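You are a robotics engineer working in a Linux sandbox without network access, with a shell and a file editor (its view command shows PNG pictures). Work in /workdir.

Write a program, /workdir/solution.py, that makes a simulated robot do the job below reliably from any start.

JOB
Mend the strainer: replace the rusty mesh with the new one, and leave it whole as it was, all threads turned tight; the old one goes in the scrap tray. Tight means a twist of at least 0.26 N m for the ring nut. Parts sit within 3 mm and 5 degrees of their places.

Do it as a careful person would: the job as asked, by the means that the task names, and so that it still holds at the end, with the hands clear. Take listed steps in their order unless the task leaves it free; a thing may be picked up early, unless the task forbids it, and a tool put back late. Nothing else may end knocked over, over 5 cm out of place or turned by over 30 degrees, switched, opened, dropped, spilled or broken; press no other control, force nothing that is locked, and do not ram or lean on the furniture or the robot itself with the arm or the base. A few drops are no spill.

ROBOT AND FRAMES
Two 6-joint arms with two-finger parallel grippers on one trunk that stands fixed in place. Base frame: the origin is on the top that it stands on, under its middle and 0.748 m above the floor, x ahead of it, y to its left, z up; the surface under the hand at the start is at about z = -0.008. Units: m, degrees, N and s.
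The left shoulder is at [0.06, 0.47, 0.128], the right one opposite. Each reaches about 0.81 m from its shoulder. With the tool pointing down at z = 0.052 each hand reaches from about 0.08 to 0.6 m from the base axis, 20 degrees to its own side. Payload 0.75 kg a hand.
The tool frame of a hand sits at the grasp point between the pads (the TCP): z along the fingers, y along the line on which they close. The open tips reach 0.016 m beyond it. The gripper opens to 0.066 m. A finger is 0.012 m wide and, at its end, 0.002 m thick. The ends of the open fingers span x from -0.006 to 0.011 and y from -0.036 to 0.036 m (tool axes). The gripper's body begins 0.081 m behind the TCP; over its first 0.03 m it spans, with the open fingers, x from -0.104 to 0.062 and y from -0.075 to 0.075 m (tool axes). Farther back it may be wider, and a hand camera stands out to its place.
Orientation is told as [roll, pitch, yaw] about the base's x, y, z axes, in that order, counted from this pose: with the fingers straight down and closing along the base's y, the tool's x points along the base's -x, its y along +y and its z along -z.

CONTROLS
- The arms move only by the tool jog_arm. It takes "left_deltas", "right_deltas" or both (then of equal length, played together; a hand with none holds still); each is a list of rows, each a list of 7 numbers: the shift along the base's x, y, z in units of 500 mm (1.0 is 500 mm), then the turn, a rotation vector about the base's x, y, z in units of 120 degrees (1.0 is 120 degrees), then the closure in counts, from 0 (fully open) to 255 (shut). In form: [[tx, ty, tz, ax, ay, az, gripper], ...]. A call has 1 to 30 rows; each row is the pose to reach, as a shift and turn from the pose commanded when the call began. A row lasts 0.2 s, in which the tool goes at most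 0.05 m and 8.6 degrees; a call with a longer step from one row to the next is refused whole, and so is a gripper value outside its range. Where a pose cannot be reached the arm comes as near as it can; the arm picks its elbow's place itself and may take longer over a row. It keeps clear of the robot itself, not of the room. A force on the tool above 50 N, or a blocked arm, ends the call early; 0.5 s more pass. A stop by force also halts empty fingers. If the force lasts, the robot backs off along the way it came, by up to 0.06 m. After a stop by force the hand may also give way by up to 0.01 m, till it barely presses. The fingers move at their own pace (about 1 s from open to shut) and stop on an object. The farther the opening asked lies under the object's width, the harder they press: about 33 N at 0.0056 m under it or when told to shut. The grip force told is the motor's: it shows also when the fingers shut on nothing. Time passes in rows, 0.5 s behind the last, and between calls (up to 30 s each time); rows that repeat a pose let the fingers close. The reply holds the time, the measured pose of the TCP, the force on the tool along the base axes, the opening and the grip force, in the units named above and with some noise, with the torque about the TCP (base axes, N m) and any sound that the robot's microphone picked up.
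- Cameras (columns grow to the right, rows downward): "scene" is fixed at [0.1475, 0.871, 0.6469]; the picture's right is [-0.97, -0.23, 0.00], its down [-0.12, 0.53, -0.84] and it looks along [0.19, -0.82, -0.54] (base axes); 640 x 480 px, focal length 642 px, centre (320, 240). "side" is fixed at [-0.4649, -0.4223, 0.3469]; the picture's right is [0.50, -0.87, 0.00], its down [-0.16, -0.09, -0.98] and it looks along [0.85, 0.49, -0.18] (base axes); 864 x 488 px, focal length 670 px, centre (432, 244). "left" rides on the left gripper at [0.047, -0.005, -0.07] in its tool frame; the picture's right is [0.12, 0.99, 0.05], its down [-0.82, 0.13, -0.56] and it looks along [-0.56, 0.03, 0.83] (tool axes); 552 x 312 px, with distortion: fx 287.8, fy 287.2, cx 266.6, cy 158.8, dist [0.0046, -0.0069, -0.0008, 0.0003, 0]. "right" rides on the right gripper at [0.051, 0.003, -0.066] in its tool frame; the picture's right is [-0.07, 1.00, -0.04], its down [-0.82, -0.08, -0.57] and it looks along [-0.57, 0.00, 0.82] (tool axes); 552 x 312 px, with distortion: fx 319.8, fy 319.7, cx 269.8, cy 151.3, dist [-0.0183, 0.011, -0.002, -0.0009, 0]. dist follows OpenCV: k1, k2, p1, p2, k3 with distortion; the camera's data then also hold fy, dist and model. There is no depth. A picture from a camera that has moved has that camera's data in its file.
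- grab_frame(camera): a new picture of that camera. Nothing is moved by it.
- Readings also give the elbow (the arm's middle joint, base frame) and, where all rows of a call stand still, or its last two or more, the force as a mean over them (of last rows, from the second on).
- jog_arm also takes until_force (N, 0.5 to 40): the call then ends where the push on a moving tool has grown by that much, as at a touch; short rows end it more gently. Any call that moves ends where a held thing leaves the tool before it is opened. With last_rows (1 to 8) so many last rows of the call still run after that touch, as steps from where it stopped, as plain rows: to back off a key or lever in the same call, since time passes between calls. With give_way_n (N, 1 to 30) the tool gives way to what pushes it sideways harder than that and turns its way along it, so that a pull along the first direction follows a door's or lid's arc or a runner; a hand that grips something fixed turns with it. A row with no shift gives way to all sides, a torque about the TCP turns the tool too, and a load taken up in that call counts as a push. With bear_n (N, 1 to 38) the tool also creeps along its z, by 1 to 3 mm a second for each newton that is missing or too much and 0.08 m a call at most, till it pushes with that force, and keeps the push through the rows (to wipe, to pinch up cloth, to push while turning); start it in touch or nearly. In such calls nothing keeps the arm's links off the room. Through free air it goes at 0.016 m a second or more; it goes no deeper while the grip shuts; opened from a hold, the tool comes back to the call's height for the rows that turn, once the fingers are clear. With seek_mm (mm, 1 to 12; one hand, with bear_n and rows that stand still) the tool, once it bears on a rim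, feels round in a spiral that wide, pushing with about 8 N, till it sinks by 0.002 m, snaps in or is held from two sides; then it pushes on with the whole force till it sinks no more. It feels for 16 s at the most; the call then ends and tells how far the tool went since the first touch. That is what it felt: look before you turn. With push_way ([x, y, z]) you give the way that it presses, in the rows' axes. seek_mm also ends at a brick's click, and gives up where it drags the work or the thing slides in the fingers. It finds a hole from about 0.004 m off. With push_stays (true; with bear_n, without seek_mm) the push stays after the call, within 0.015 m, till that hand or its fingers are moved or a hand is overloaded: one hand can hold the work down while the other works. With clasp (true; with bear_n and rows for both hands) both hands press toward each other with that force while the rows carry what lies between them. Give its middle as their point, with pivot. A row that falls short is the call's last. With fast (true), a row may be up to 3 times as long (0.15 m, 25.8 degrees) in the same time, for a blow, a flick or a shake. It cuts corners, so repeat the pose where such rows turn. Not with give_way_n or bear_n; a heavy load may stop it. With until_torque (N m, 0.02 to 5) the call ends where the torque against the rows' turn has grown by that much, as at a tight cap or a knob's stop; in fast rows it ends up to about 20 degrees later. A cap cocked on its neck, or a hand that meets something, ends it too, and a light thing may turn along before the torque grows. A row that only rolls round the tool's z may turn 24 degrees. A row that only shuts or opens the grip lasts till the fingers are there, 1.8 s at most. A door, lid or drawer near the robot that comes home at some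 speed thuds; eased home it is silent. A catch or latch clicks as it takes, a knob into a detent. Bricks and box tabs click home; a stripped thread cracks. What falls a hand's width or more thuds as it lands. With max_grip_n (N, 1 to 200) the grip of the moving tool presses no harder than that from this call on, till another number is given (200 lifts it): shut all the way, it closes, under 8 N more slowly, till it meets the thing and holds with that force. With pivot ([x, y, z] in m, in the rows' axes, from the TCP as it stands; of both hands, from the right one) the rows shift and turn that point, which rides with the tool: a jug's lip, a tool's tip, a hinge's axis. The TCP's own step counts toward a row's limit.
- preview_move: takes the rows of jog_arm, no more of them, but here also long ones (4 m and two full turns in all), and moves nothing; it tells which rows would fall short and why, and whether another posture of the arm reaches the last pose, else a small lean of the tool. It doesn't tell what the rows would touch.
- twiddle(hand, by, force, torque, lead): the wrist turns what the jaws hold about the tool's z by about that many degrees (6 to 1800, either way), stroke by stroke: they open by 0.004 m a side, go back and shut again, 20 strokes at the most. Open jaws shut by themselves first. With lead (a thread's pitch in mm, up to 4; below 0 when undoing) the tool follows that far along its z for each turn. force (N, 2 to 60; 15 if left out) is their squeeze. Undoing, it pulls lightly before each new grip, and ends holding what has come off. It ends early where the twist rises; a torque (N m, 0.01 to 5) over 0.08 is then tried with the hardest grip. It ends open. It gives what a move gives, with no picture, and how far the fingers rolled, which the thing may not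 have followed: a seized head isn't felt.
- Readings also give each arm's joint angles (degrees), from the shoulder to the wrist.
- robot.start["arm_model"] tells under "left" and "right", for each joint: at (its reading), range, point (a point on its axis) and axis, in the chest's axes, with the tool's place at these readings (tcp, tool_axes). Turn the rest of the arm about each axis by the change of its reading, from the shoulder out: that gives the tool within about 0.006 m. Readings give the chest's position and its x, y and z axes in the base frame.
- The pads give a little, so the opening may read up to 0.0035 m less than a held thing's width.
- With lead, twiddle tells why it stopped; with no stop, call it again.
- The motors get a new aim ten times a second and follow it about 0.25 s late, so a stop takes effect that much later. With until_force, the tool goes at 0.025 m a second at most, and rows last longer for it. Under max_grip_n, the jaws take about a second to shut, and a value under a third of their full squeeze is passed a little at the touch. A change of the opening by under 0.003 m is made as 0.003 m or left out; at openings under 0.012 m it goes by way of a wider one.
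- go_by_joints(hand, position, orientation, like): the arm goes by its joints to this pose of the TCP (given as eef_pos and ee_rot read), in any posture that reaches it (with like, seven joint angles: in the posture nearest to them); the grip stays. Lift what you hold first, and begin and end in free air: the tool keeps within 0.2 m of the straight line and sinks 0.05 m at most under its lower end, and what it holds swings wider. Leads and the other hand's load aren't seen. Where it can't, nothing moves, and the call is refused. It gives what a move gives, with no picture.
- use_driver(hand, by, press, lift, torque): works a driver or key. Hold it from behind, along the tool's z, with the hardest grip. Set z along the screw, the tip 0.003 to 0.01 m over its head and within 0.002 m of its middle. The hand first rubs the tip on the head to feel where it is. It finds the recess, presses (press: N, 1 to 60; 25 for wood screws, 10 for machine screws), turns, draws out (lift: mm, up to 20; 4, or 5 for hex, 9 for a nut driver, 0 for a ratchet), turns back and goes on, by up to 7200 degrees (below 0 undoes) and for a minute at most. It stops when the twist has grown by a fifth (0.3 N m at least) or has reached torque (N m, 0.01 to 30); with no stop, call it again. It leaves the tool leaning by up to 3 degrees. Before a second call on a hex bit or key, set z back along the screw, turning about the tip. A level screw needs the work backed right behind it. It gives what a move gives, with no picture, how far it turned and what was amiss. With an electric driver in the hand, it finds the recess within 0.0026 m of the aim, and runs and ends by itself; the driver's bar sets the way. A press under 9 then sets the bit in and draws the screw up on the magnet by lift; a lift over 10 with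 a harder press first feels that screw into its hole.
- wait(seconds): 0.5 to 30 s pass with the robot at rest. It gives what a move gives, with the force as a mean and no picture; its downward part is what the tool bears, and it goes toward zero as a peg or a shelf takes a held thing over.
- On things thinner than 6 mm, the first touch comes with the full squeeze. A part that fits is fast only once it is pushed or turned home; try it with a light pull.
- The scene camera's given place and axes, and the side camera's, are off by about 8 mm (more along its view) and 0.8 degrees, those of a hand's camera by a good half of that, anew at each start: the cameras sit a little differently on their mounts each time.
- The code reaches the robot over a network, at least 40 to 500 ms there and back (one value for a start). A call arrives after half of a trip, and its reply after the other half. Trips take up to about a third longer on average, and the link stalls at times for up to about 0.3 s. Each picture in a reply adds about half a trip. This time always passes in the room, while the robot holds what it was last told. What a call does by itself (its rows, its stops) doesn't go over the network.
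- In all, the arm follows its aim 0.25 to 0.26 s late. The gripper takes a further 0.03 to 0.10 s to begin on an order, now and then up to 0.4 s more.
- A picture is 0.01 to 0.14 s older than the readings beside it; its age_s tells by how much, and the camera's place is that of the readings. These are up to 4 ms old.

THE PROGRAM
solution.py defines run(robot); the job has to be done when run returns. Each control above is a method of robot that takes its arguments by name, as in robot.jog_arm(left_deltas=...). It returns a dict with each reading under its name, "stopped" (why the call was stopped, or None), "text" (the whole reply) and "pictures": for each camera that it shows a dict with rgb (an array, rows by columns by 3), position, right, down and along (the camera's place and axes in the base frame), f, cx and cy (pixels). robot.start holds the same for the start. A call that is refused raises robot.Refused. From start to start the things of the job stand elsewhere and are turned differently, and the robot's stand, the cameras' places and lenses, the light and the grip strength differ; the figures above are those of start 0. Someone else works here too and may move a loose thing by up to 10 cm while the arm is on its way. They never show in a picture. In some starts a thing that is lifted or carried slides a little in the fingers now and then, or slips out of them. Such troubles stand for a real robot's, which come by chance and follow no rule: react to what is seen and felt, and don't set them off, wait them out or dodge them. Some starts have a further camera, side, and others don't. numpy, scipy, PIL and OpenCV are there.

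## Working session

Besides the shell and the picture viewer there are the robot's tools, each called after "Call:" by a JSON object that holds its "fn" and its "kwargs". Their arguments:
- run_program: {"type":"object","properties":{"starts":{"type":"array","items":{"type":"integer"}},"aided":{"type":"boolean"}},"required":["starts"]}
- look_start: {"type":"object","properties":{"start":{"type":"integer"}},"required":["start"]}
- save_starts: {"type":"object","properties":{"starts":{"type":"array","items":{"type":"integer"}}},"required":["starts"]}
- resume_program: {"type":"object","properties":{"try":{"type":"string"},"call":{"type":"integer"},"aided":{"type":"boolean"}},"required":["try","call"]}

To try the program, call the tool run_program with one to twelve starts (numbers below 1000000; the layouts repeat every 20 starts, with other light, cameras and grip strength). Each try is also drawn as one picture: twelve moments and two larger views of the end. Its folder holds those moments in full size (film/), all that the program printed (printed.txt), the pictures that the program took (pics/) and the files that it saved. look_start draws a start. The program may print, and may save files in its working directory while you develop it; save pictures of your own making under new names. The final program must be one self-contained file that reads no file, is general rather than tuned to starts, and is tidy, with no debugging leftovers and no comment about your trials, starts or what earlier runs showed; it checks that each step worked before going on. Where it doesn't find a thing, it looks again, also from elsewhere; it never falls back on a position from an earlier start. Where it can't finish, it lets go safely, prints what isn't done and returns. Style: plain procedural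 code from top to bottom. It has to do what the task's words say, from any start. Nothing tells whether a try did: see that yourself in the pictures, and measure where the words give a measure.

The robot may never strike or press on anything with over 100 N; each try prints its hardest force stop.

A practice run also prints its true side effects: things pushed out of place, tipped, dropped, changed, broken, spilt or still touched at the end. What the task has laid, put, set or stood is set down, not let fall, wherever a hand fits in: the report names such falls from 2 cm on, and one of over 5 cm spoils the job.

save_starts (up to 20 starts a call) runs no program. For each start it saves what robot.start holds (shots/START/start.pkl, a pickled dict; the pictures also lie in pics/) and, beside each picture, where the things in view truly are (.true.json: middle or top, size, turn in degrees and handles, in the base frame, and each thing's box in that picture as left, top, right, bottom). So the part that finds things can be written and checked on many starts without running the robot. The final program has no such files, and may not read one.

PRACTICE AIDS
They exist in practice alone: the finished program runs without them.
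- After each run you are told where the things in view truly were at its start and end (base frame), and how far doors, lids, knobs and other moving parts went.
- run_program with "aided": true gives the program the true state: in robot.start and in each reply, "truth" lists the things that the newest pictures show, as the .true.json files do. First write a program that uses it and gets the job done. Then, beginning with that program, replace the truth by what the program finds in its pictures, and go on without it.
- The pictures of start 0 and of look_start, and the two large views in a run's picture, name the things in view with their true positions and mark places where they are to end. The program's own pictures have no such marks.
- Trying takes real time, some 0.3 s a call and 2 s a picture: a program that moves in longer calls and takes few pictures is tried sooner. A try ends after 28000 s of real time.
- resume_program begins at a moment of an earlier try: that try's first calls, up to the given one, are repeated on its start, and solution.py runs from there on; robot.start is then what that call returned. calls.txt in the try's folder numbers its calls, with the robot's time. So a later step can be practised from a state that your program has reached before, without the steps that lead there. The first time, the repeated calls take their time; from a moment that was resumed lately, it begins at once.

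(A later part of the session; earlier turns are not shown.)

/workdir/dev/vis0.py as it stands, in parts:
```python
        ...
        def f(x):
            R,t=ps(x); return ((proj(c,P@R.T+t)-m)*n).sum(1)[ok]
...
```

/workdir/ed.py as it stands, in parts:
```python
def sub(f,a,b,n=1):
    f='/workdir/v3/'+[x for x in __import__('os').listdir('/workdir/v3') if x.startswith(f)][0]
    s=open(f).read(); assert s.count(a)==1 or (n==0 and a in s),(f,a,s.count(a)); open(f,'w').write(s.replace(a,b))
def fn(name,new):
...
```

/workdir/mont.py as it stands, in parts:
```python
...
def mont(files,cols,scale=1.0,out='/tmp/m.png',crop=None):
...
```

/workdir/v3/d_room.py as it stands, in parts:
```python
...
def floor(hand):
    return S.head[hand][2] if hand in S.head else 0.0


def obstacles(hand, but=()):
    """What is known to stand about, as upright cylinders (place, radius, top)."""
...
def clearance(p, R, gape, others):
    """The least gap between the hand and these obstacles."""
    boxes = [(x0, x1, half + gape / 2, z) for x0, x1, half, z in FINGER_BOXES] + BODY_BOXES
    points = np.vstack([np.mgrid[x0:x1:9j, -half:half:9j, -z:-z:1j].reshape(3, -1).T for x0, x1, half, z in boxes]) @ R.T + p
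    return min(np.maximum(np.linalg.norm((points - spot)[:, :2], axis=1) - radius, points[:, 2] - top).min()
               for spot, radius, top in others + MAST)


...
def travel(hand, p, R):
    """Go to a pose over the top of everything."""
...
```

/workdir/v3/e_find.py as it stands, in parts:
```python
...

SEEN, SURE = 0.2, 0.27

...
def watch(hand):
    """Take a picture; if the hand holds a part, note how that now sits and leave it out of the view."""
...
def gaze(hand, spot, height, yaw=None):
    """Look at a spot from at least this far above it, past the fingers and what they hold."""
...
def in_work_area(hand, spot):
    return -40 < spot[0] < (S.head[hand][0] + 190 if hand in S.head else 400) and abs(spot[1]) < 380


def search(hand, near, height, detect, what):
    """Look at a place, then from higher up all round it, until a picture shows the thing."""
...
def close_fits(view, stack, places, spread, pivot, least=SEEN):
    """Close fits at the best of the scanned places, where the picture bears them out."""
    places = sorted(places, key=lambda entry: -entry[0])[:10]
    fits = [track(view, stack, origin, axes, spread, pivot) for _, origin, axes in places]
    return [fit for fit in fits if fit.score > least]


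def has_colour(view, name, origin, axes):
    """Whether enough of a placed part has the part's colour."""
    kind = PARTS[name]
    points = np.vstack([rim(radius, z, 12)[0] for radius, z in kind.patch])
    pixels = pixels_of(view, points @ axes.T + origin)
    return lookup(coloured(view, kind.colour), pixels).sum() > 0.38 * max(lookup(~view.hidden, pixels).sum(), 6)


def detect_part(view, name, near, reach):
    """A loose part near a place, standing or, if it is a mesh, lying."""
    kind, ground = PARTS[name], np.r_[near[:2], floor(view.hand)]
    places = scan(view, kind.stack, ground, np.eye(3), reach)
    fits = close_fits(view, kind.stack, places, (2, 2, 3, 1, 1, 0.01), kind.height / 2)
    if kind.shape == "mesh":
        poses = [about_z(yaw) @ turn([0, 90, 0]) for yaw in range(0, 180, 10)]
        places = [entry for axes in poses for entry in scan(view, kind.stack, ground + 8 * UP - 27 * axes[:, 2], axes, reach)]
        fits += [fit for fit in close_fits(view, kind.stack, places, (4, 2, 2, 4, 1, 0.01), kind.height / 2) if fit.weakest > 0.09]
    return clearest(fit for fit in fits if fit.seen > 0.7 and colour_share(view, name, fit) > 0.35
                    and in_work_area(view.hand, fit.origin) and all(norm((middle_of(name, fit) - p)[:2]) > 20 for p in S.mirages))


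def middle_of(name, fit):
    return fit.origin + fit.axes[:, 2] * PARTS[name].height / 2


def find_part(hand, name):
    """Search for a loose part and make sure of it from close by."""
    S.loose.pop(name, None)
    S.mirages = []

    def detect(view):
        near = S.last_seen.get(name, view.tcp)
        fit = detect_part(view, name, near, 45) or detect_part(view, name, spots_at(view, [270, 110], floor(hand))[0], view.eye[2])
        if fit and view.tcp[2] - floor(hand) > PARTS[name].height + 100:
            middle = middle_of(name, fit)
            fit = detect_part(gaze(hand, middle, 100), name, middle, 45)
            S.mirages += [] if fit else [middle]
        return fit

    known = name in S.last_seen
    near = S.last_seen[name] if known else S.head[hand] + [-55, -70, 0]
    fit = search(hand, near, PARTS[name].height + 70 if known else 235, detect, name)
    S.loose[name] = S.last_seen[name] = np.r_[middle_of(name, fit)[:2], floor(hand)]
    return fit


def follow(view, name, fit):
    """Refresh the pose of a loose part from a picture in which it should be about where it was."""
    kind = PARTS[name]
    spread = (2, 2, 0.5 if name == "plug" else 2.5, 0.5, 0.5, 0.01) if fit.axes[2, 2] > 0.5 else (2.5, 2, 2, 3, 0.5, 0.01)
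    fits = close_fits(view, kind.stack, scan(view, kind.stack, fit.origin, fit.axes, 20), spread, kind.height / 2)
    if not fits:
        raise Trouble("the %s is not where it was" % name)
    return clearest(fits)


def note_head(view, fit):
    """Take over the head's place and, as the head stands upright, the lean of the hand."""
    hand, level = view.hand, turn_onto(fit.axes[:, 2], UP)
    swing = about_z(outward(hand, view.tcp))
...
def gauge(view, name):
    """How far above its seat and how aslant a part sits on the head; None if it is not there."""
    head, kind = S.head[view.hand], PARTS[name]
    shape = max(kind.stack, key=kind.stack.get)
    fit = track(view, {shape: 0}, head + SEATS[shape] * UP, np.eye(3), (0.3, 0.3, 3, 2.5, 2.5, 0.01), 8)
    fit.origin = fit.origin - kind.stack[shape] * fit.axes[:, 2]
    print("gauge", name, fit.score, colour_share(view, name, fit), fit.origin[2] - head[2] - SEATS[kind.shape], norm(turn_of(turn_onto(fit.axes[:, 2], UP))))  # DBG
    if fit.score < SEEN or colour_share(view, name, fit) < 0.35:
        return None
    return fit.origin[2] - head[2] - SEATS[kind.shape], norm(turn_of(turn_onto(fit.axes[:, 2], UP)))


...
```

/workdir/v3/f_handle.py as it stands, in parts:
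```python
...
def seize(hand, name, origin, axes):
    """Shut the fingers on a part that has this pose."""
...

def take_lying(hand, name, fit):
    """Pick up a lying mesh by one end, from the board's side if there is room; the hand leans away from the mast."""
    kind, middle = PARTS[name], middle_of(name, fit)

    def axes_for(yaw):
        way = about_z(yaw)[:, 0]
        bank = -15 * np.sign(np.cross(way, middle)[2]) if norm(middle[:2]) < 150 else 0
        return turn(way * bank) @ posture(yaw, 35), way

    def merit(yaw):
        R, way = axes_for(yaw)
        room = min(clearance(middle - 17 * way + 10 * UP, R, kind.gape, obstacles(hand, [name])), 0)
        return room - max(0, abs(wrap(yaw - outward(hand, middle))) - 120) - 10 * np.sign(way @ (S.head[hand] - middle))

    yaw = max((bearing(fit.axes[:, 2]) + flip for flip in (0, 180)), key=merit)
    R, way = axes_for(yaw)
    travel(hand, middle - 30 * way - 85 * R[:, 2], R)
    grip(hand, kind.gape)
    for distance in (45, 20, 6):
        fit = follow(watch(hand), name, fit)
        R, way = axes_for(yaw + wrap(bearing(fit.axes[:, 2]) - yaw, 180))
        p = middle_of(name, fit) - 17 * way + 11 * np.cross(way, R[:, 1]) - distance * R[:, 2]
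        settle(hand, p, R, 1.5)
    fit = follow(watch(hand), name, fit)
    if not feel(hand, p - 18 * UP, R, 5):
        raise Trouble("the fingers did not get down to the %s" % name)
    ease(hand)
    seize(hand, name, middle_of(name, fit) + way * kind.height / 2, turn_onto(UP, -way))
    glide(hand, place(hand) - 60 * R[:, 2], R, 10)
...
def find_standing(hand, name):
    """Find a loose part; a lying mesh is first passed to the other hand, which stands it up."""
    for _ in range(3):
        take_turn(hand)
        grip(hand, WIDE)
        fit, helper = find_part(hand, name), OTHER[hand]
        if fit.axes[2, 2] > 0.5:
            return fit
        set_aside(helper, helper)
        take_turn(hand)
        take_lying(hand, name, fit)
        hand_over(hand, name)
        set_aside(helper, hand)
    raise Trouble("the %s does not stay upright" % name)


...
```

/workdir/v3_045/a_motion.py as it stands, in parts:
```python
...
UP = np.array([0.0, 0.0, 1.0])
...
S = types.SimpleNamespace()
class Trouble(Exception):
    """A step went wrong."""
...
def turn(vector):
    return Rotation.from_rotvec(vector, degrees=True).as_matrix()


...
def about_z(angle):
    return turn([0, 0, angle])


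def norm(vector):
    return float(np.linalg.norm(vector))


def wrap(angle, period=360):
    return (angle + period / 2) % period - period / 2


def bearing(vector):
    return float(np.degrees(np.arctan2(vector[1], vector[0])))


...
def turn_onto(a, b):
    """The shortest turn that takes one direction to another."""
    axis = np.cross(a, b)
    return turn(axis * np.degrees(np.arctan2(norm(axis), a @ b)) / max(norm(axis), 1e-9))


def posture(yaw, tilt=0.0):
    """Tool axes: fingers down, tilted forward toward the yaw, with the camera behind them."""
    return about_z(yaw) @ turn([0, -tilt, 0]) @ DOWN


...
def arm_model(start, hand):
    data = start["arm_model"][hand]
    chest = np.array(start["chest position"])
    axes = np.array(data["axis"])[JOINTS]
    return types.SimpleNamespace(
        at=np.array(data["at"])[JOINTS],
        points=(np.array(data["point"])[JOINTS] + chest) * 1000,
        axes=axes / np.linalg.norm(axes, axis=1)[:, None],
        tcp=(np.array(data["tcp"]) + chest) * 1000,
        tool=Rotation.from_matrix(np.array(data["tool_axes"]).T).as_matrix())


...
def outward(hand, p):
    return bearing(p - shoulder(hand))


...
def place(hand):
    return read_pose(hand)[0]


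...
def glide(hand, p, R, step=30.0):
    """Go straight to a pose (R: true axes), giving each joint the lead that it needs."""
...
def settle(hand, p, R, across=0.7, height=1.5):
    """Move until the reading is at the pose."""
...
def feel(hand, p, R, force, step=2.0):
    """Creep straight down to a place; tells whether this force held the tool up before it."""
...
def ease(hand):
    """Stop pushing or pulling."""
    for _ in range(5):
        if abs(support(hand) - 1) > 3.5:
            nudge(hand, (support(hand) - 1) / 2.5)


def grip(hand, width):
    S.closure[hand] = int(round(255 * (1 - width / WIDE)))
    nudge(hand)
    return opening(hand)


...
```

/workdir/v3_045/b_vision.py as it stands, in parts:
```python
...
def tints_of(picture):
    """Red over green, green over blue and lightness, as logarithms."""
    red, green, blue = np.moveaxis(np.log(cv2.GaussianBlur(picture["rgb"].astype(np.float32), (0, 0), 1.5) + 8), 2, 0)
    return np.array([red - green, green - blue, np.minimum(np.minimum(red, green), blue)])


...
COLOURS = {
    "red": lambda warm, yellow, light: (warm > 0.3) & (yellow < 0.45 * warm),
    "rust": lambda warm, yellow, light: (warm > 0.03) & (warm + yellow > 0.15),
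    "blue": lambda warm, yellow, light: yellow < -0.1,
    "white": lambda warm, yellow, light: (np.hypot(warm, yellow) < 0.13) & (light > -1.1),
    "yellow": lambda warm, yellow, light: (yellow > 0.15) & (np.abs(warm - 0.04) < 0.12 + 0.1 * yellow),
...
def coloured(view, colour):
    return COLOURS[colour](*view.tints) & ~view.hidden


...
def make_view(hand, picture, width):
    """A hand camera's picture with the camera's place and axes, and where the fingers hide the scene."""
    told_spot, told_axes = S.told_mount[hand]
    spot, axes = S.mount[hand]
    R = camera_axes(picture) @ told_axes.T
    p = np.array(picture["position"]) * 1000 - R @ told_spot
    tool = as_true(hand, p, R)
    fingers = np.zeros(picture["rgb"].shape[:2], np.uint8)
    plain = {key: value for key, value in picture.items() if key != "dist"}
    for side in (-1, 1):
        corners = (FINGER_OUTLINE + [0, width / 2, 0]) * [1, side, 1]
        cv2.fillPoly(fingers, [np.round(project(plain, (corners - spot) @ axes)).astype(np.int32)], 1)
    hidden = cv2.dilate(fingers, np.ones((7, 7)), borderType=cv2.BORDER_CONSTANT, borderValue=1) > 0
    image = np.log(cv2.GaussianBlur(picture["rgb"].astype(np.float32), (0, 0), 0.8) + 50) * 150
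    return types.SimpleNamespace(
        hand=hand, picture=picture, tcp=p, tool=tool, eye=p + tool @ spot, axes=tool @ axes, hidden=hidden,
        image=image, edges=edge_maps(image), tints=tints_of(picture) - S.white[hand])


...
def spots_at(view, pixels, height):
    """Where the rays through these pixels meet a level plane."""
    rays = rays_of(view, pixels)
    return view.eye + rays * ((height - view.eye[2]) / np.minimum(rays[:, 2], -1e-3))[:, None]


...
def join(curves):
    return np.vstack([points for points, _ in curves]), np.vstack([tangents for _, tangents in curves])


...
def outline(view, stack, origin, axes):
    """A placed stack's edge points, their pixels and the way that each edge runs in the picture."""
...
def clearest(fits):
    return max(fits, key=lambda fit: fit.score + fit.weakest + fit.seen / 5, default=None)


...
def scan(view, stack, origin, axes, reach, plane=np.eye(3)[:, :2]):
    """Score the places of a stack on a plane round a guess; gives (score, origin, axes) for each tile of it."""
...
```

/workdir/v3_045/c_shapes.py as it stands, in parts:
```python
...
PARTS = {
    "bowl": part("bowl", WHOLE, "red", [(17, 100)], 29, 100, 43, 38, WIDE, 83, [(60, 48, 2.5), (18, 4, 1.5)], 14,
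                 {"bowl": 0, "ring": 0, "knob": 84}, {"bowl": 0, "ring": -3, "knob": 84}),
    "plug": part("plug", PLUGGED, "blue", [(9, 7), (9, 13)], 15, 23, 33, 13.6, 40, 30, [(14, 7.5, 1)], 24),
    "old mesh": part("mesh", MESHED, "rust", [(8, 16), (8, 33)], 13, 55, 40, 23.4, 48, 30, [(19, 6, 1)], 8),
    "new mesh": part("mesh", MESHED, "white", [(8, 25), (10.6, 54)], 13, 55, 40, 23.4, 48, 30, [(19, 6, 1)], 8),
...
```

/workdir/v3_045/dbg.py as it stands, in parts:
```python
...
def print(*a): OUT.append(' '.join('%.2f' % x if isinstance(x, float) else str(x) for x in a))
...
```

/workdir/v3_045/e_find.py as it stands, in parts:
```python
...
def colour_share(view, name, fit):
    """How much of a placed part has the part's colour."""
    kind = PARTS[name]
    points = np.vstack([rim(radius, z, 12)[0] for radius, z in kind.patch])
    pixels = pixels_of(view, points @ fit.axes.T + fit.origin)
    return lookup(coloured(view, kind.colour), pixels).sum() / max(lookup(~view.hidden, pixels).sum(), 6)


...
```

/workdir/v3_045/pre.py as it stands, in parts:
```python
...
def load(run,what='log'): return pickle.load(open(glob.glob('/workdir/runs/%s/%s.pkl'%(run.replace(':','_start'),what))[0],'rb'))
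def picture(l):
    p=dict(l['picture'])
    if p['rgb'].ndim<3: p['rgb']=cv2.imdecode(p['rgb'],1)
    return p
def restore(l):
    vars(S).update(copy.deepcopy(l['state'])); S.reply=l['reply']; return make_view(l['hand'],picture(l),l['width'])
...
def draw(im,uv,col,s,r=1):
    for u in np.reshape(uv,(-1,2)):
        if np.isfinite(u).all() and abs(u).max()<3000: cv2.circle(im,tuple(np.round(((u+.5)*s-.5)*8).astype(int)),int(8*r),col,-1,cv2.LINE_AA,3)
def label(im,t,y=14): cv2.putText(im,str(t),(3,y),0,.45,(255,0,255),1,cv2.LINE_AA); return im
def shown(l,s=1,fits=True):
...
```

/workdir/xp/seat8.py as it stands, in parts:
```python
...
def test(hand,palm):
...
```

```bash
cd /workdir && python3 - <<'E'
from ed import *
sub('e_','SEEN, SURE = 0.2, 0.27','FAINT, SEEN, SURE = 0.13, 0.2, 0.27')
sub('b_','''    return COLOURS[colour](*view.tints) & ~view.hidden''','''    return view.colours[colour] & ~view.hidden''')
sub('b_','''    return types.SimpleNamespace(
        hand=hand, picture''','''    tints = tints_of(picture) - S.white[hand]
    return types.SimpleNamespace(
        hand=hand, picture''')
sub('b_','tints=tints_of(picture) - S.white[hand])','colours={name: test(*tints) for name, test in COLOURS.items()})')
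fn('detect_part','''
def detect_part(view, name, near, reach, least=SEEN):
    """A loose part near a place: standing or, if it is a mesh, lying with at least this score."""
    kind, ground = PARTS[name], np.r_[near[:2], floor(view.hand)]

    def likely(origin, axes):
        middle = origin + axes[:, 2] * kind.height / 2
        mirage = any(norm(middle - middle_of(name, fit)) < 20 and abs(axes[:, 2] @ fit.axes[:, 2]) > 0.95 for fit in S.mirages)
        beside_head = norm((middle - S.head[view.hand])[:2]) > 45 and in_work_area(view.hand, middle)
        return beside_head and not mirage and has_colour(view, name, origin, axes)

    def fits_near(poses, spread, score):
        places = [entry for pose in poses for entry in scan(view, kind.stack, *pose, reach) if entry[0] > FAINT and likely(*entry[1:])]
        return close_fits(view, kind.stack, places, spread, kind.height / 2, score)

    fits = fits_near([(ground, np.eye(3))], (2, 2, 3, 1, 1, 0.01), SEEN)
    if kind.shape == "mesh":
        poses = [(ground + about_z(yaw) @ [-27, 0, 8], about_z(yaw) @ turn([0, 90, 0])) for yaw in range(0, 180, 10)]
        fits += [fit for fit in fits_near(poses, (4, 2, 2, 4, 1, 0.01), least) if fit.weakest > 0.05]
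    return clearest(fit for fit in fits if fit.seen > 0.7 and likely(fit.origin, fit.axes))
''')
fn('middle_of','''
def middle_of(name, fit):
    return fit.origin + fit.axes[:, 2] * PARTS[name].height / 2


def stands(fit):
    return fit.axes[2, 2] > 0.5


def lying_axes(middle, yaw):
    """Tool axes for a mesh that lies along this yaw; the hand leans away from the mast."""
    way = about_z(yaw)[:, 0]
    bank = -15 * np.sign(np.cross(way, middle)[2]) if norm(middle[:2]) < 150 else 0
    return turn(way * bank) @ posture(yaw, 35)


def lying_yaw(hand, name, fit):
    """From which end to come at a lying mesh: from the head's side, if there is room."""
    middle = middle_of(name, fit)

    def merit(yaw):
        way = about_z(yaw)[:, 0]
        room = min(clearance(middle - 17 * way + 10 * UP, lying_axes(middle, yaw), PARTS[name].gape, obstacles(hand, [name])), 0)
        return room - max(0, abs(wrap(yaw - outward(hand, middle))) - 120) - 10 * np.sign(way @ (S.head[hand] - middle))

    return max((bearing(fit.axes[:, 2]) + flip for flip in (0, 180)), key=merit)


def confirm(hand, name, fit):
    """Look at a find from close by; a lying mesh shows best by its dark bore."""
    middle = middle_of(name, fit)
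    yaw, back = (outward(hand, middle), 0) if stands(fit) else (lying_yaw(hand, name, fit), 80)
    found = detect_part(gaze(hand, middle - back * about_z(yaw)[:, 0], 100, yaw), name, middle, 45)
    print("confirm", middle, fit.score, fit.weakest, stands(fit), found and (middle_of(name, found), found.score, found.weakest, stands(found)))  # DBG
    if not found:
        S.mirages.append(fit)
    return found
''')
fn('find_part','''
def find_part(hand, name):
    """Search for a loose part and make sure of it."""
    S.loose.pop(name, None)
    S.mirages = []

    def detect(view):
        ahead = spots_at(view, [270, 110], floor(hand))[0]
        fit = detect_part(view, name, S.last_seen.get(name, view.tcp), 45) or detect_part(view, name, ahead, view.eye[2], FAINT)
        close = view.tcp[2] - floor(hand) < PARTS[name].height + 100
        return fit if not fit or close and stands(fit) else confirm(hand, name, fit)

    known = name in S.last_seen
    near = S.last_seen[name] if known else S.head[hand] + [-55, -70, 0]
    fit = search(hand, near, PARTS[name].height + 70 if known else 235, detect, name)
    S.loose[name] = S.last_seen[name] = np.r_[middle_of(name, fit)[:2], floor(hand)]
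    return fit
''')
sub('e_','if fit.axes[2, 2] > 0.5 else (2.5','if stands(fit) else (2.5')
sub('f_','if fit.axes[2, 2] > 0.5:','if stands(fit):')
sub('e_','fit.score, colour_share(view, name, fit), fit.origin[2]','fit.score, has_colour(view, name, fit.origin, fit.axes), fit.origin[2]')
sub('e_','colour_share(view, name, fit) < 0.35:','not has_colour(view, name, fit.origin, fit.axes):')
fn('take_lying','''
def take_lying(hand, name, fit):
    """Pick up a lying mesh by one end."""
    kind, middle, yaw = PARTS[name], middle_of(name, fit), lying_yaw(hand, name, fit)
    R = lying_axes(middle, yaw)
    travel(hand, middle - 30 * about_z(yaw)[:, 0] - 85 * R[:, 2], R)
    grip(hand, kind.gape)
    for distance in (45, 20, 6):
        fit = follow(watch(hand), name, fit)
        yaw += wrap(bearing(fit.axes[:, 2]) - yaw, 180)
        R, way = lying_axes(middle, yaw), about_z(yaw)[:, 0]
        p = middle_of(name, fit) - 17 * way + 11 * np.cross(way, R[:, 1]) - distance * R[:, 2]
        settle(hand, p, R, 1.5)
    fit = follow(watch(hand), name, fit)
    if not feel(hand, p - 18 * UP, R, 5):
        raise Trouble("the fingers did not get down to the %s" % name)
    ease(hand)
    seize(hand, name, middle_of(name, fit) + way * kind.height / 2, turn_onto(UP, -way))
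    glide(hand, place(hand) - 60 * R[:, 2], R, 10)
    watch(hand)
''')
E
python3 mk3.py stop=1 && cat > ly3.py <<'E'
exec(open('/workdir/v3/pre.py').read())
from multiprocessing import Pool
import time
cv2.setNumThreads(1)
def one(r):
    out=[]; T={}
    for i,l in enumerate(load(r)[:100 if r!='045:209' else 24]):
        for t in l['truth'] or []: T[t['name']]=t
        if 'find_part' not in l['tag']: continue
        name='old mesh' if 'scrap' in l['tag'] else 'bowl' if 'bowl' in l['tag'] else 'new mesh'
        view=restore(l); hand=l['hand']; S.mirages=[]; t0=time.time()
        ahead = spots_at(view, [270, 110], floor(hand))[0]
        fit = detect_part(view, name, S.last_seen.get(name, view.tcp), 45) or detect_part(view, name, ahead, view.eye[2], FAINT)
        t=[t for n,t in T.items() if name in n or (name=='old mesh' and 'rust' in n)]
        out.append('%d %s %s'%(i,name[:3],'-' if not fit else '%s %.2f d%.0f'%('S' if stands(fit) else 'L',fit.score,norm(middle_of(name,fit)[:2]-np.array(t[0]['centre'][:2])*1000) if t else -1)))
    return r+' '+' | '.join(out)
with Pool(2) as p: print(*p.map(one,['045:%d'%s for s in (209,200,212,216,218,219,5010,10013)]+['034:%d'%s for s in (1005,2006,3007,4008,6011,7014,8015,9002)],1),sep='\n')
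E
python3 ly3.py
```

```text
045:209 7 new - | 8 new - | 9 new - | 10 new L 0.30 d279 | 11 new L 0.26 d281 | 12 new - | 13 new L 0.21 d2 | 14 new L 0.16 d0 | 15 new L 0.26 d4 | 16 new L 0.25 d4 | 17 new L 0.14 d184 | 18 new L 0.22 d282 | 19 new - | 20 new L 0.20 d270 | 21 new - | 22 new L 0.18 d3 | 23 new L 0.14 d3
045:200 7 new S 0.37 d8 | 8 new S 0.41 d9 | 54 old S 0.41 d5 | 55 new S 0.40 d9 | 76 bow S 0.36 d10
045:212 7 new L 0.22 d7 | 8 new L 0.40 d6 | 29 new S 0.37 d3 | 76 old S 0.37 d3 | 77 new S 0.37 d3 | 99 bow S 0.38 d3
045:216 9 new S 0.36 d9 | 10 new S 0.36 d9 | 54 old S 0.39 d7 | 55 new S 0.37 d8 | 76 bow S 0.37 d6
045:218 9 new - | 10 new - | 11 new S 0.39 d8 | 12 new S 0.39 d6 | 58 old S 0.39 d5 | 59 new S 0.38 d6 | 80 bow S 0.38 d6
045:219 7 new S 0.41 d8 | 8 new S 0.37 d9
045:5010 8 new S 0.38 d12 | 9 new S 0.37 d9 | 55 old S 0.39 d8 | 56 new S 0.36 d9 | 78 bow S 0.38 d9
045:10013 7 new L 0.20 d29 | 8 new S 0.27 d8 | 53 old S 0.36 d8 | 54 new S 0.27 d6 | 75 bow S 0.38 d4
034:1005 7 new - | 8 new L 0.17 d202 | 9 new S 0.41 d8 | 10 new S 0.40 d7 | 56 old S 0.41 d5 | 57 new S 0.40 d6 | 78 bow S 0.36 d7
034:2006 9 new S 0.39 d9 | 10 new S 0.42 d9 | 55 old S 0.41 d7 | 56 new S 0.39 d8 | 83 bow S 0.36 d5
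034:3007 7 new - | 8 new - | 9 new S 0.37 d9 | 10 new S 0.41 d9 | 55 old S 0.39 d8 | 56 new S 0.40 d9 | 77 bow S 0.35 d9
034:4008 7 new S 0.28 d8 | 8 new S 0.34 d5 | 54 old S 0.41 d5 | 55 new S 0.32 d5 | 79 bow S 0.35 d4
034:6011 7 new - | 8 new - | 9 new S 0.37 d3 | 10 new S 0.37 d3 | 54 old S 0.39 d2 | 55 new S 0.38 d3 | 76 bow S 0.36 d1
034:7014 7 new S 0.38 d4 | 8 new S 0.39 d3 | 53 old S 0.36 d4 | 54 new S 0.38 d4 | 75 bow S 0.37 d5
034:8015 7 new - | 8 new - | 9 new - | 10 new S 0.41 d5 | 11 new S 0.41 d3 | 57 old S 0.38 d3 | 58 new S 0.38 d4 | 90 bow S 0.36 d5
034:9002 7 new S 0.31 d11 | 8 new S 0.39 d6 | 53 old S 0.39 d6 | 54 new S 0.39 d6 | 75 bow S 0.37 d7
```

Call:
{"fn": "run_program", "kwargs": {"starts": [209,229,249,269,232,252], "aided": true}}

```text
start 209: the program ran to its end; ended at 179 s after 98 calls; force stops 0; side effects: none; picture: runs/046_start209/film.png
truly, at the start (base frame, m): new mesh middle [0.041, -0.104, 0.01], turned 79.0 degrees; swirl plug middle [0.21, 0.035, 0.11], turned -97.0 degrees; strainer bowl middle [0.21, 0.035, 0.103], turned -97.0 degrees; ring nut middle [0.21, 0.035, 0.062], turned -97.0 degrees; drain knob middle [0.21, 0.035, 0.147], turned -97.0 degrees; rusty mesh middle [0.21, 0.035, 0.079], turned -97.0 degrees; scrap top [0.235, -0.152, 0.01], turned 161.0 degrees; scrap tray middle [0.235, -0.152, 0.017], turned 161.0 degrees; strainer head middle [0.21, 0.035, 0.036], turned -97.0 degrees; strainer board middle [0.265, 0.021, 0.002], turned -103.0 degrees; teal t-shirt middle [0.505, -0.213, 0.03], its own corners (two of the hem, then the upper outer ends) [[0.583, -0.227, -0.001], [0.511, -0.218, -0.001], [0.479, -0.106, -0.001], [0.541, -0.301, -0.001]], the middle of its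 top edge [0.428, -0.172, 0.003], 20% lying open; strainer leaflet middle [0.582, 0.117, 0.13], turned -99.0 degrees; folded teal t-shirt middle [0.405, -0.482, 0.033], turned 78.0 degrees; folded teal t-shirt middle [0.405, -0.476, 0.012], turned 76.0 degrees; linen tray middle [0.406, -0.479, 0.004], turned 77.0 degrees
truly, at the end (base frame, m): new mesh middle [0.324, 0.002, 0.033], turned 14.0 degrees; swirl plug middle [0.21, 0.035, 0.11], turned -97.0 degrees; strainer bowl middle [0.21, 0.035, 0.103], turned -97.0 degrees; ring nut middle [0.21, 0.035, 0.062], turned -97.0 degrees; drain knob middle [0.21, 0.035, 0.147], turned -97.0 degrees; rusty mesh middle [0.21, 0.035, 0.079], turned -97.0 degrees; scrap top [0.235, -0.152, 0.01], turned 161.0 degrees; strainer board middle [0.265, 0.021, 0.002], turned -103.0 degrees; strainer head middle [0.21, 0.035, 0.036], turned -97.0 degrees; scrap tray middle [0.235, -0.152, 0.017], turned 161.0 degrees; teal t-shirt middle [0.505, -0.213, 0.03], its own corners (two of the hem, then the upper outer ends) [[0.583, -0.227, -0.001], [0.511, -0.218, -0.001], [0.479, -0.106, -0.001], [0.541, -0.301, -0.001]], the middle of its top edge [0.428, -0.172, 0.003], 20% lying open; strainer leaflet middle [0.582, 0.117, 0.13], turned -99.0 degrees
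END  steps 2 t 178.1 L 31 M 67

start 229: the program ran to its end; ended at 186 s after 101 calls; force stops 0; side effects: none; picture: runs/046_start229/film.png
truly, at the start (base frame, m): new mesh middle [0.046, -0.098, 0.01], turned 75.0 degrees; swirl plug middle [0.21, 0.035, 0.11], turned -97.0 degrees; strainer bowl middle [0.21, 0.035, 0.103], turned -97.0 degrees; ring nut middle [0.21, 0.035, 0.062], turned -97.0 degrees; drain knob middle [0.21, 0.035, 0.147], turned -97.0 degrees; rusty mesh middle [0.21, 0.035, 0.079], turned -97.0 degrees; scrap top [0.235, -0.152, 0.01], turned 161.0 degrees; strainer head middle [0.21, 0.035, 0.036], turned -97.0 degrees; scrap tray middle [0.235, -0.152, 0.017], turned 161.0 degrees; strainer board middle [0.265, 0.021, 0.002], turned -103.0 degrees; teal t-shirt middle [0.505, -0.214, 0.03], its own corners (two of the hem, then the upper outer ends) [[0.583, -0.227, -0.001], [0.511, -0.219, -0.001], [0.479, -0.107, -0.001], [0.541, -0.301, -0.001]], the middle of its top edge [0.428, -0.172, 0.003], 20% lying open; strainer leaflet middle [0.582, 0.117, 0.13], turned -99.0 degrees; folded teal t-shirt middle [0.405, -0.482, 0.033], turned 78.0 degrees; folded teal t-shirt middle [0.405, -0.476, 0.012], turned 76.0 degrees; linen tray middle [0.405, -0.479, 0.004], turned 77.0 degrees
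truly, at the end (base frame, m): new mesh middle [0.314, 0.002, 0.033], turned 46.0 degrees; swirl plug middle [0.21, 0.035, 0.11], turned -97.0 degrees; strainer bowl middle [0.21, 0.035, 0.103], turned -97.0 degrees; ring nut middle [0.21, 0.035, 0.062], turned -97.0 degrees; drain knob middle [0.21, 0.035, 0.147], turned -97.0 degrees; rusty mesh middle [0.21, 0.035, 0.079], turned -97.0 degrees; scrap top [0.235, -0.152, 0.01], turned 161.0 degrees; strainer board middle [0.265, 0.021, 0.002], turned -103.0 degrees; strainer head middle [0.21, 0.035, 0.036], turned -97.0 degrees; scrap tray middle [0.235, -0.152, 0.017], turned 161.0 degrees; teal t-shirt middle [0.505, -0.214, 0.03], its own corners (two of the hem, then the upper outer ends) [[0.583, -0.227, -0.001], [0.511, -0.219, -0.001], [0.479, -0.107, -0.001], [0.541, -0.301, -0.001]], the middle of its top edge [0.428, -0.172, 0.003], 20% lying open; strainer leaflet middle [0.582, 0.117, 0.13], turned -99.0 degrees; sock airer board middle [0.177, 0.041, -0.256], turned -103.0 degrees; manifold bar middle [0.36, -0.274, -0.232], turned -103.0 degrees
END  steps 2 t 185.2 L 32 M 69

start 249: the program ran to its end; ended at 190 s after 108 calls; force stops 0; side effects: none; picture: runs/046_start249/film.png
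truly, at the start (base frame, m): new mesh middle [0.044, -0.106, 0.01], turned 79.0 degrees; swirl plug middle [0.21, 0.035, 0.11], turned -97.0 degrees; strainer bowl middle [0.21, 0.035, 0.103], turned -97.0 degrees; ring nut middle [0.21, 0.035, 0.062], turned -97.0 degrees; drain knob middle [0.21, 0.035, 0.147], turned -97.0 degrees; rusty mesh middle [0.21, 0.035, 0.079], turned -97.0 degrees; scrap top [0.235, -0.152, 0.01], turned 161.0 degrees; scrap tray middle [0.235, -0.152, 0.017], turned 161.0 degrees; strainer head middle [0.21, 0.035, 0.036], turned -97.0 degrees; strainer board middle [0.265, 0.021, 0.002], turned -103.0 degrees; strainer leaflet middle [0.582, 0.117, 0.13], turned -99.0 degrees; teal t-shirt middle [0.505, -0.213, 0.03], its own corners (two of the hem, then the upper outer ends) [[0.583, -0.227, -0.001], [0.511, -0.218, -0.001], [0.479, -0.106, -0.001], [0.541, -0.301, -0.001]], the middle of its top edge [0.428, -0.172, 0.003], 20% lying open
truly, at the end (base frame, m): new mesh middle [0.325, 0.001, 0.033], turned 4.0 degrees; swirl plug middle [0.21, 0.035, 0.11], turned -97.0 degrees; strainer bowl middle [0.21, 0.035, 0.103], turned -97.0 degrees; ring nut middle [0.21, 0.035, 0.062], turned -97.0 degrees; drain knob middle [0.21, 0.035, 0.147], turned -97.0 degrees; rusty mesh middle [0.21, 0.035, 0.079], turned -97.0 degrees; scrap top [0.235, -0.152, 0.01], turned 161.0 degrees; strainer board middle [0.265, 0.021, 0.002], turned -103.0 degrees; strainer head middle [0.21, 0.035, 0.036], turned -97.0 degrees; scrap tray middle [0.235, -0.152, 0.017], turned 161.0 degrees; teal t-shirt middle [0.505, -0.213, 0.03], its own corners (two of the hem, then the upper outer ends) [[0.583, -0.227, -0.001], [0.511, -0.218, -0.001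], [0.479, -0.106, -0.001], [0.541, -0.301, -0.001]], the middle of its top edge [0.428, -0.172, 0.003], 20% lying open; strainer leaflet middle [0.582, 0.117, 0.13], turned -99.0 degrees
END  steps 2 t 190.1 L 32 M 76

start 269: the program ran to its end; ended at 202 s after 120 calls; force stops 0; side effects: none; picture: runs/046_start269/film.png
truly, at the start (base frame, m): new mesh middle [0.049, -0.105, 0.01], turned 80.0 degrees; swirl plug middle [0.21, 0.035, 0.11], turned -97.0 degrees; strainer bowl middle [0.21, 0.035, 0.103], turned -97.0 degrees; ring nut middle [0.21, 0.035, 0.062], turned -97.0 degrees; drain knob middle [0.21, 0.035, 0.147], turned -97.0 degrees; rusty mesh middle [0.21, 0.035, 0.079], turned -97.0 degrees; scrap top [0.235, -0.152, 0.01], turned 161.0 degrees; scrap tray middle [0.235, -0.152, 0.017], turned 161.0 degrees; strainer head middle [0.21, 0.035, 0.036], turned -97.0 degrees; strainer board middle [0.265, 0.021, 0.002], turned -103.0 degrees; teal t-shirt middle [0.505, -0.213, 0.03], its own corners (two of the hem, then the upper outer ends) [[0.583, -0.227, -0.001], [0.511, -0.218, -0.001], [0.479, -0.106, -0.001], [0.541, -0.301, -0.001]], the middle of its top edge [0.428, -0.172, 0.003], 20% lying open; strainer leaflet middle [0.582, 0.117, 0.13], turned -99.0 degrees; folded teal t-shirt middle [0.405, -0.482, 0.033], turned 78.0 degrees; folded teal t-shirt middle [0.405, -0.476, 0.012], turned 76.0 degrees; linen tray middle [0.406, -0.479, 0.004], turned 77.0 degrees
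truly, at the end (base frame, m): new mesh middle [0.318, 0.006, 0.033], turned 21.0 degrees; swirl plug middle [0.21, 0.035, 0.11], turned -97.0 degrees; strainer bowl middle [0.21, 0.035, 0.103], turned -97.0 degrees; ring nut middle [0.21, 0.035, 0.062], turned -97.0 degrees; drain knob middle [0.21, 0.035, 0.147], turned -97.0 degrees; rusty mesh middle [0.21, 0.035, 0.079], turned -97.0 degrees; scrap top [0.236, -0.152, 0.01], turned 161.0 degrees; strainer board middle [0.265, 0.021, 0.002], turned -103.0 degrees; strainer head middle [0.21, 0.035, 0.036], turned -97.0 degrees; scrap tray middle [0.236, -0.152, 0.017], turned 161.0 degrees; teal t-shirt middle [0.505, -0.213, 0.03], its own corners (two of the hem, then the upper outer ends) [[0.583, -0.227, -0.001], [0.511, -0.218, -0.001], [0.479, -0.106, -0.001], [0.541, -0.301, -0.001]], the middle of its top edge [0.428, -0.172, 0.003], 20% lying open; strainer leaflet middle [0.582, 0.117, 0.13], turned -99.0 degrees
END  steps 2 t 201.6 L 34 M 86

start 232: the program ran to its end; ended at 155 s after 97 calls; force stops 0; side effects: none; picture: runs/046_start232/film.png
truly, at the start (base frame, m): new mesh middle [0.009, -0.093, 0.009], turned -97.0 degrees; swirl plug middle [0.158, 0.03, 0.109], turned -101.0 degrees; strainer bowl middle [0.158, 0.03, 0.103], turned -101.0 degrees; ring nut middle [0.158, 0.03, 0.062], turned -101.0 degrees; drain knob middle [0.158, 0.03, 0.146], turned -101.0 degrees; rusty mesh middle [0.158, 0.03, 0.079], turned -101.0 degrees; scrap top [0.233, -0.163, 0.009], turned 79.0 degrees; scrap tray middle [0.233, -0.163, 0.016], turned 79.0 degrees; strainer head middle [0.158, 0.03, 0.035], turned -101.0 degrees; strainer board middle [0.222, 0.017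, 0.001], turned -101.0 degrees; teal t-shirt middle [0.471, -0.208, 0.029], its own corners (two of the hem, then the upper outer ends) [[0.549, -0.218, -0.001], [0.477, -0.213, -0.002], [0.441, -0.102, -0.002], [0.51, -0.294, -0.002]], the middle of its top edge [0.392, -0.17, 0.002], 20% lying open; strainer leaflet middle [0.553, 0.122, 0.13], turned -101.0 degrees; folded teal t-shirt middle [0.381, -0.48, 0.032], turned 80.0 degrees; folded teal t-shirt middle [0.381, -0.474, 0.011], turned 78.0 degrees; linen tray middle [0.381, -0.477, 0.003], turned 79.0 degrees
truly, at the end (base frame, m): new mesh middle [0.26, -0.018, 0.033], turned 84.0 degrees; swirl plug middle [0.158, 0.03, 0.109], turned -101.0 degrees; strainer bowl middle [0.158, 0.03, 0.103], turned -101.0 degrees; ring nut middle [0.158, 0.03, 0.062], turned -101.0 degrees; drain knob middle [0.158, 0.03, 0.146], turned -101.0 degrees; rusty mesh middle [0.158, 0.03, 0.079], turned -101.0 degrees; scrap top [0.233, -0.163, 0.009], turned 79.0 degrees; strainer board middle [0.222, 0.017, 0.001], turned -101.0 degrees; strainer head middle [0.158, 0.03, 0.035], turned -101.0 degrees; scrap tray middle [0.233, -0.163, 0.016], turned 79.0 degrees; teal t-shirt middle [0.471, -0.208, 0.029], its own corners (two of the hem, then the upper outer ends) [[0.549, -0.218, -0.001], [0.477, -0.213, -0.002], [0.441, -0.102, -0.002], [0.51, -0.294, -0.002]], the middle of its top edge [0.392, -0.17, 0.002], 20% lying open; strainer leaflet middle [0.553, 0.122, 0.13], turned -101.0 degrees
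END  steps 2 t 154.4 L 29 M 68

start 252: the program ran to its end; ended at 165 s after 99 calls; force stops 0; side effects: none; picture: runs/046_start252/film.png
truly, at the start (base frame, m): new mesh middle [0.014, -0.094, 0.009], turned -99.0 degrees; swirl plug middle [0.158, 0.03, 0.109], turned -101.0 degrees; strainer bowl middle [0.158, 0.03, 0.103], turned -101.0 degrees; ring nut middle [0.158, 0.03, 0.062], turned -101.0 degrees; drain knob middle [0.158, 0.03, 0.146], turned -101.0 degrees; rusty mesh middle [0.158, 0.03, 0.079], turned -101.0 degrees; scrap top [0.233, -0.163, 0.009], turned 79.0 degrees; scrap tray middle [0.233, -0.163, 0.016], turned 79.0 degrees; strainer head middle [0.158, 0.03, 0.035], turned -101.0 degrees; strainer board middle [0.222, 0.017, 0.001], turned -101.0 degrees; teal t-shirt middle [0.471, -0.208, 0.029], its own corners (two of the hem, then the upper outer ends) [[0.549, -0.218, -0.001], [0.477, -0.213, -0.002], [0.441, -0.102, -0.002], [0.51, -0.294, -0.002]], the middle of its top edge [0.392, -0.17, 0.002], 20% lying open; strainer leaflet middle [0.553, 0.122, 0.13], turned -101.0 degrees; folded teal t-shirt middle [0.381, -0.48, 0.032], turned 80.0 degrees; folded teal t-shirt middle [0.381, -0.474, 0.011], turned 78.0 degrees; linen tray middle [0.381, -0.477, 0.003], turned 79.0 degrees
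truly, at the end (base frame, m): new mesh middle [0.263, 0.001, 0.033], turned 95.0 degrees; swirl plug middle [0.158, 0.03, 0.109], turned -101.0 degrees; strainer bowl middle [0.158, 0.03, 0.103], turned -101.0 degrees; ring nut middle [0.158, 0.03, 0.062], turned -101.0 degrees; drain knob middle [0.158, 0.03, 0.146], turned -101.0 degrees; rusty mesh middle [0.158, 0.03, 0.079], turned -101.0 degrees; scrap top [0.233, -0.163, 0.009], turned 79.0 degrees; strainer board middle [0.222, 0.017, 0.001], turned -101.0 degrees; strainer head middle [0.158, 0.03, 0.035], turned -101.0 degrees; scrap tray middle [0.233, -0.163, 0.016], turned 79.0 degrees; teal t-shirt middle [0.471, -0.208, 0.029], its own corners (two of the hem, then the upper outer ends) [[0.549, -0.218, -0.001], [0.477, -0.213, -0.002], [0.441, -0.102, -0.002], [0.51, -0.294, -0.002]], the middle of its top edge [0.392, -0.17, 0.002], 20% lying open; strainer leaflet middle [0.553, 0.122, 0.13], turned -101.0 degrees; sock airer board middle [0.133, 0.034, -0.256], turned -101.0 degrees
END  steps 2 t 164.8 L 31 M 68
```

```bash
cd /workdir && grep -H "confirm\|Trouble\|SLID\|!!" runs/046*/out.txt | sed 's/runs.046_start//; s/.out.txt//; s/np.float[0-9]*//g; s/array//; s/np.False_/F/; s/np.True_/T/; s/\(\.[0-9][0-9]\)[0-9]*/\1/g' | cut -c1-150; python3 - <<'E'
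exec(open('/workdir/v3/pre.py').read())
ims=[]
for r,idx in (('045:209',(10,11,17,18,20)),('034:1005',(8,))):
  L=load(r)
  for i in idx:
    l=L[i]; view=restore(l); S.mirages=[]
    fit=detect_part(view,'new mesh',spots_at(view,[270,110],floor('right'))[0],view.eye[2],FAINT)
    im=view.picture['rgb'].copy(); draw(im,outline(view,{'mesh':0},fit.origin,fit.axes)[1],(255,0,0),1); ims.append(label(im,'%d %.2f %.2f %s'%(i,fit.score,fit.weakest,fit.origin)))
mont(ims,3)
E
```

```text
209:confirm [  39.9 -104.7    7.6] 0.18 0.08 False (([  40.1, -103. ,    7.4]), (0.25), (0.13), F)
229:confirm [ 44.2 -98.    6.2] 0.18 0.07 False (([ 45.9, -97.3,   7.1]), (0.23), (0.07), F)
232:confirm [  3.6 -97.6   9.8] 0.18 0.08 False (([  4.5, -93.8,  12.3]), (0.34), (0.30), F)
249:confirm [211.4  -9.6  12.3] 0.14 0.08 False None
249:confirm [  45.2 -104.    10.8] 0.23 0.16 False (([  44. , -103.3,    7.9]), (0.20), (0.14), F)
252:confirm [ 20.  -74.5  12.2] 0.16 0.08 False (([ 14.1, -93.6,  16.9]), (0.23), (0.15), F)
269:confirm [212.2  -7.3   7.4] 0.13 0.06 False None
269:confirm [  49.2 -108.9   14.9] 0.17 0.13 False (([  47.3, -104.8,    4. ]), (0.24), (0.10), F)
```

View /tmp/m.png

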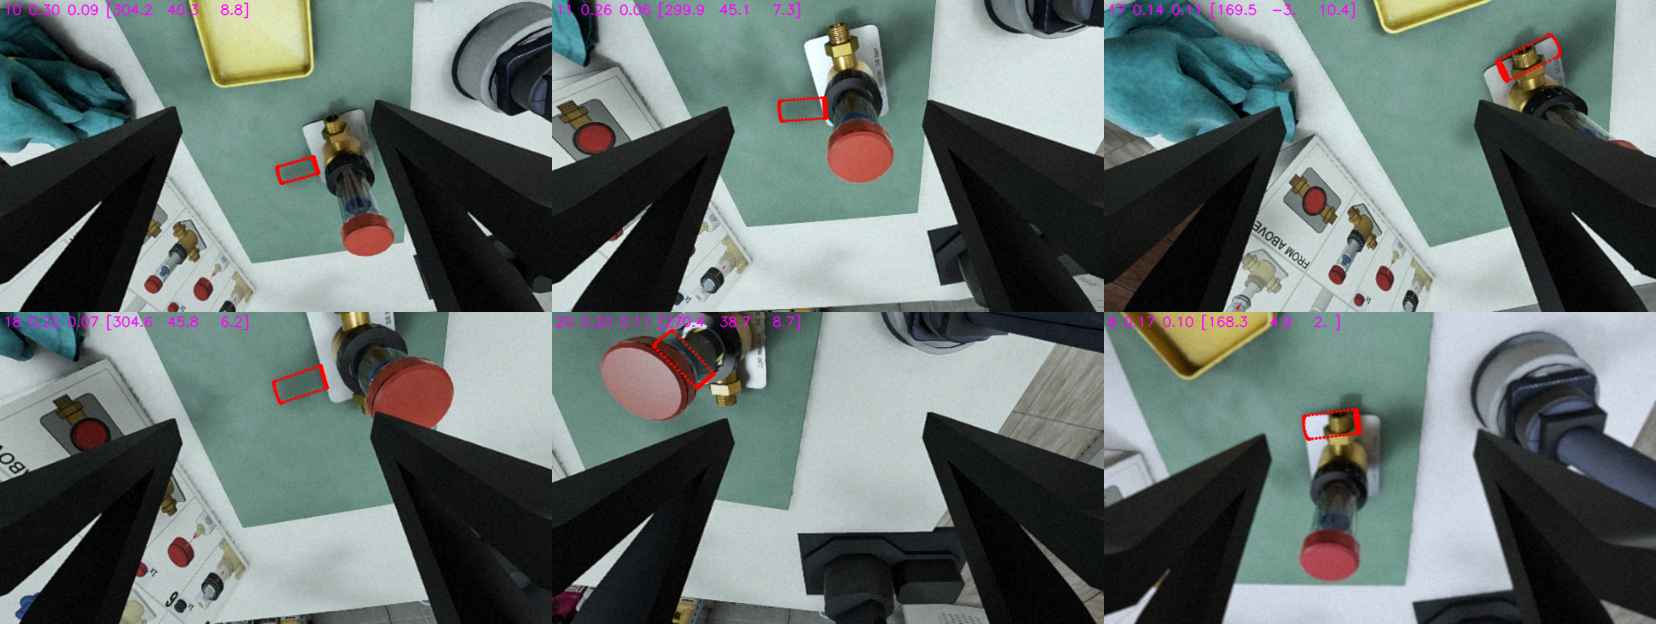

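```bash
cd /workdir && python3 - <<'E'
exec(open('/workdir/v3/pre.py').read())
ims=[]
for s in (209,229,232,249,252,269):
  L=load('046:%d'%s)
  i=[i for i,l in enumerate(L) if 'take_lying' in l['tag']][0]
  print(s,['%.2f'%max(f['score'] for f in l['fits']) for l in L[i-1:i+5]])
  ims+=[shown(L[i-1],1)[:220,100:450],shown(L[i],1)[:220,100:450]]
mont(ims,4)
E
```

```text
209 ['0.28', '0.28', '0.29', '0.30', '0.31', '0.41']
229 ['0.23', '0.26', '0.29', '0.29', '0.30', '0.42']
232 ['0.34', '0.32', '0.33', '0.36', '0.35', '0.41']
249 ['0.25', '0.28', '0.29', '0.28', '0.26', '0.37']
252 ['0.24', '0.25', '0.29', '0.26', '0.25', '0.39']
269 ['0.24', '0.23', '0.26', '0.24', '0.29', '0.41']
```

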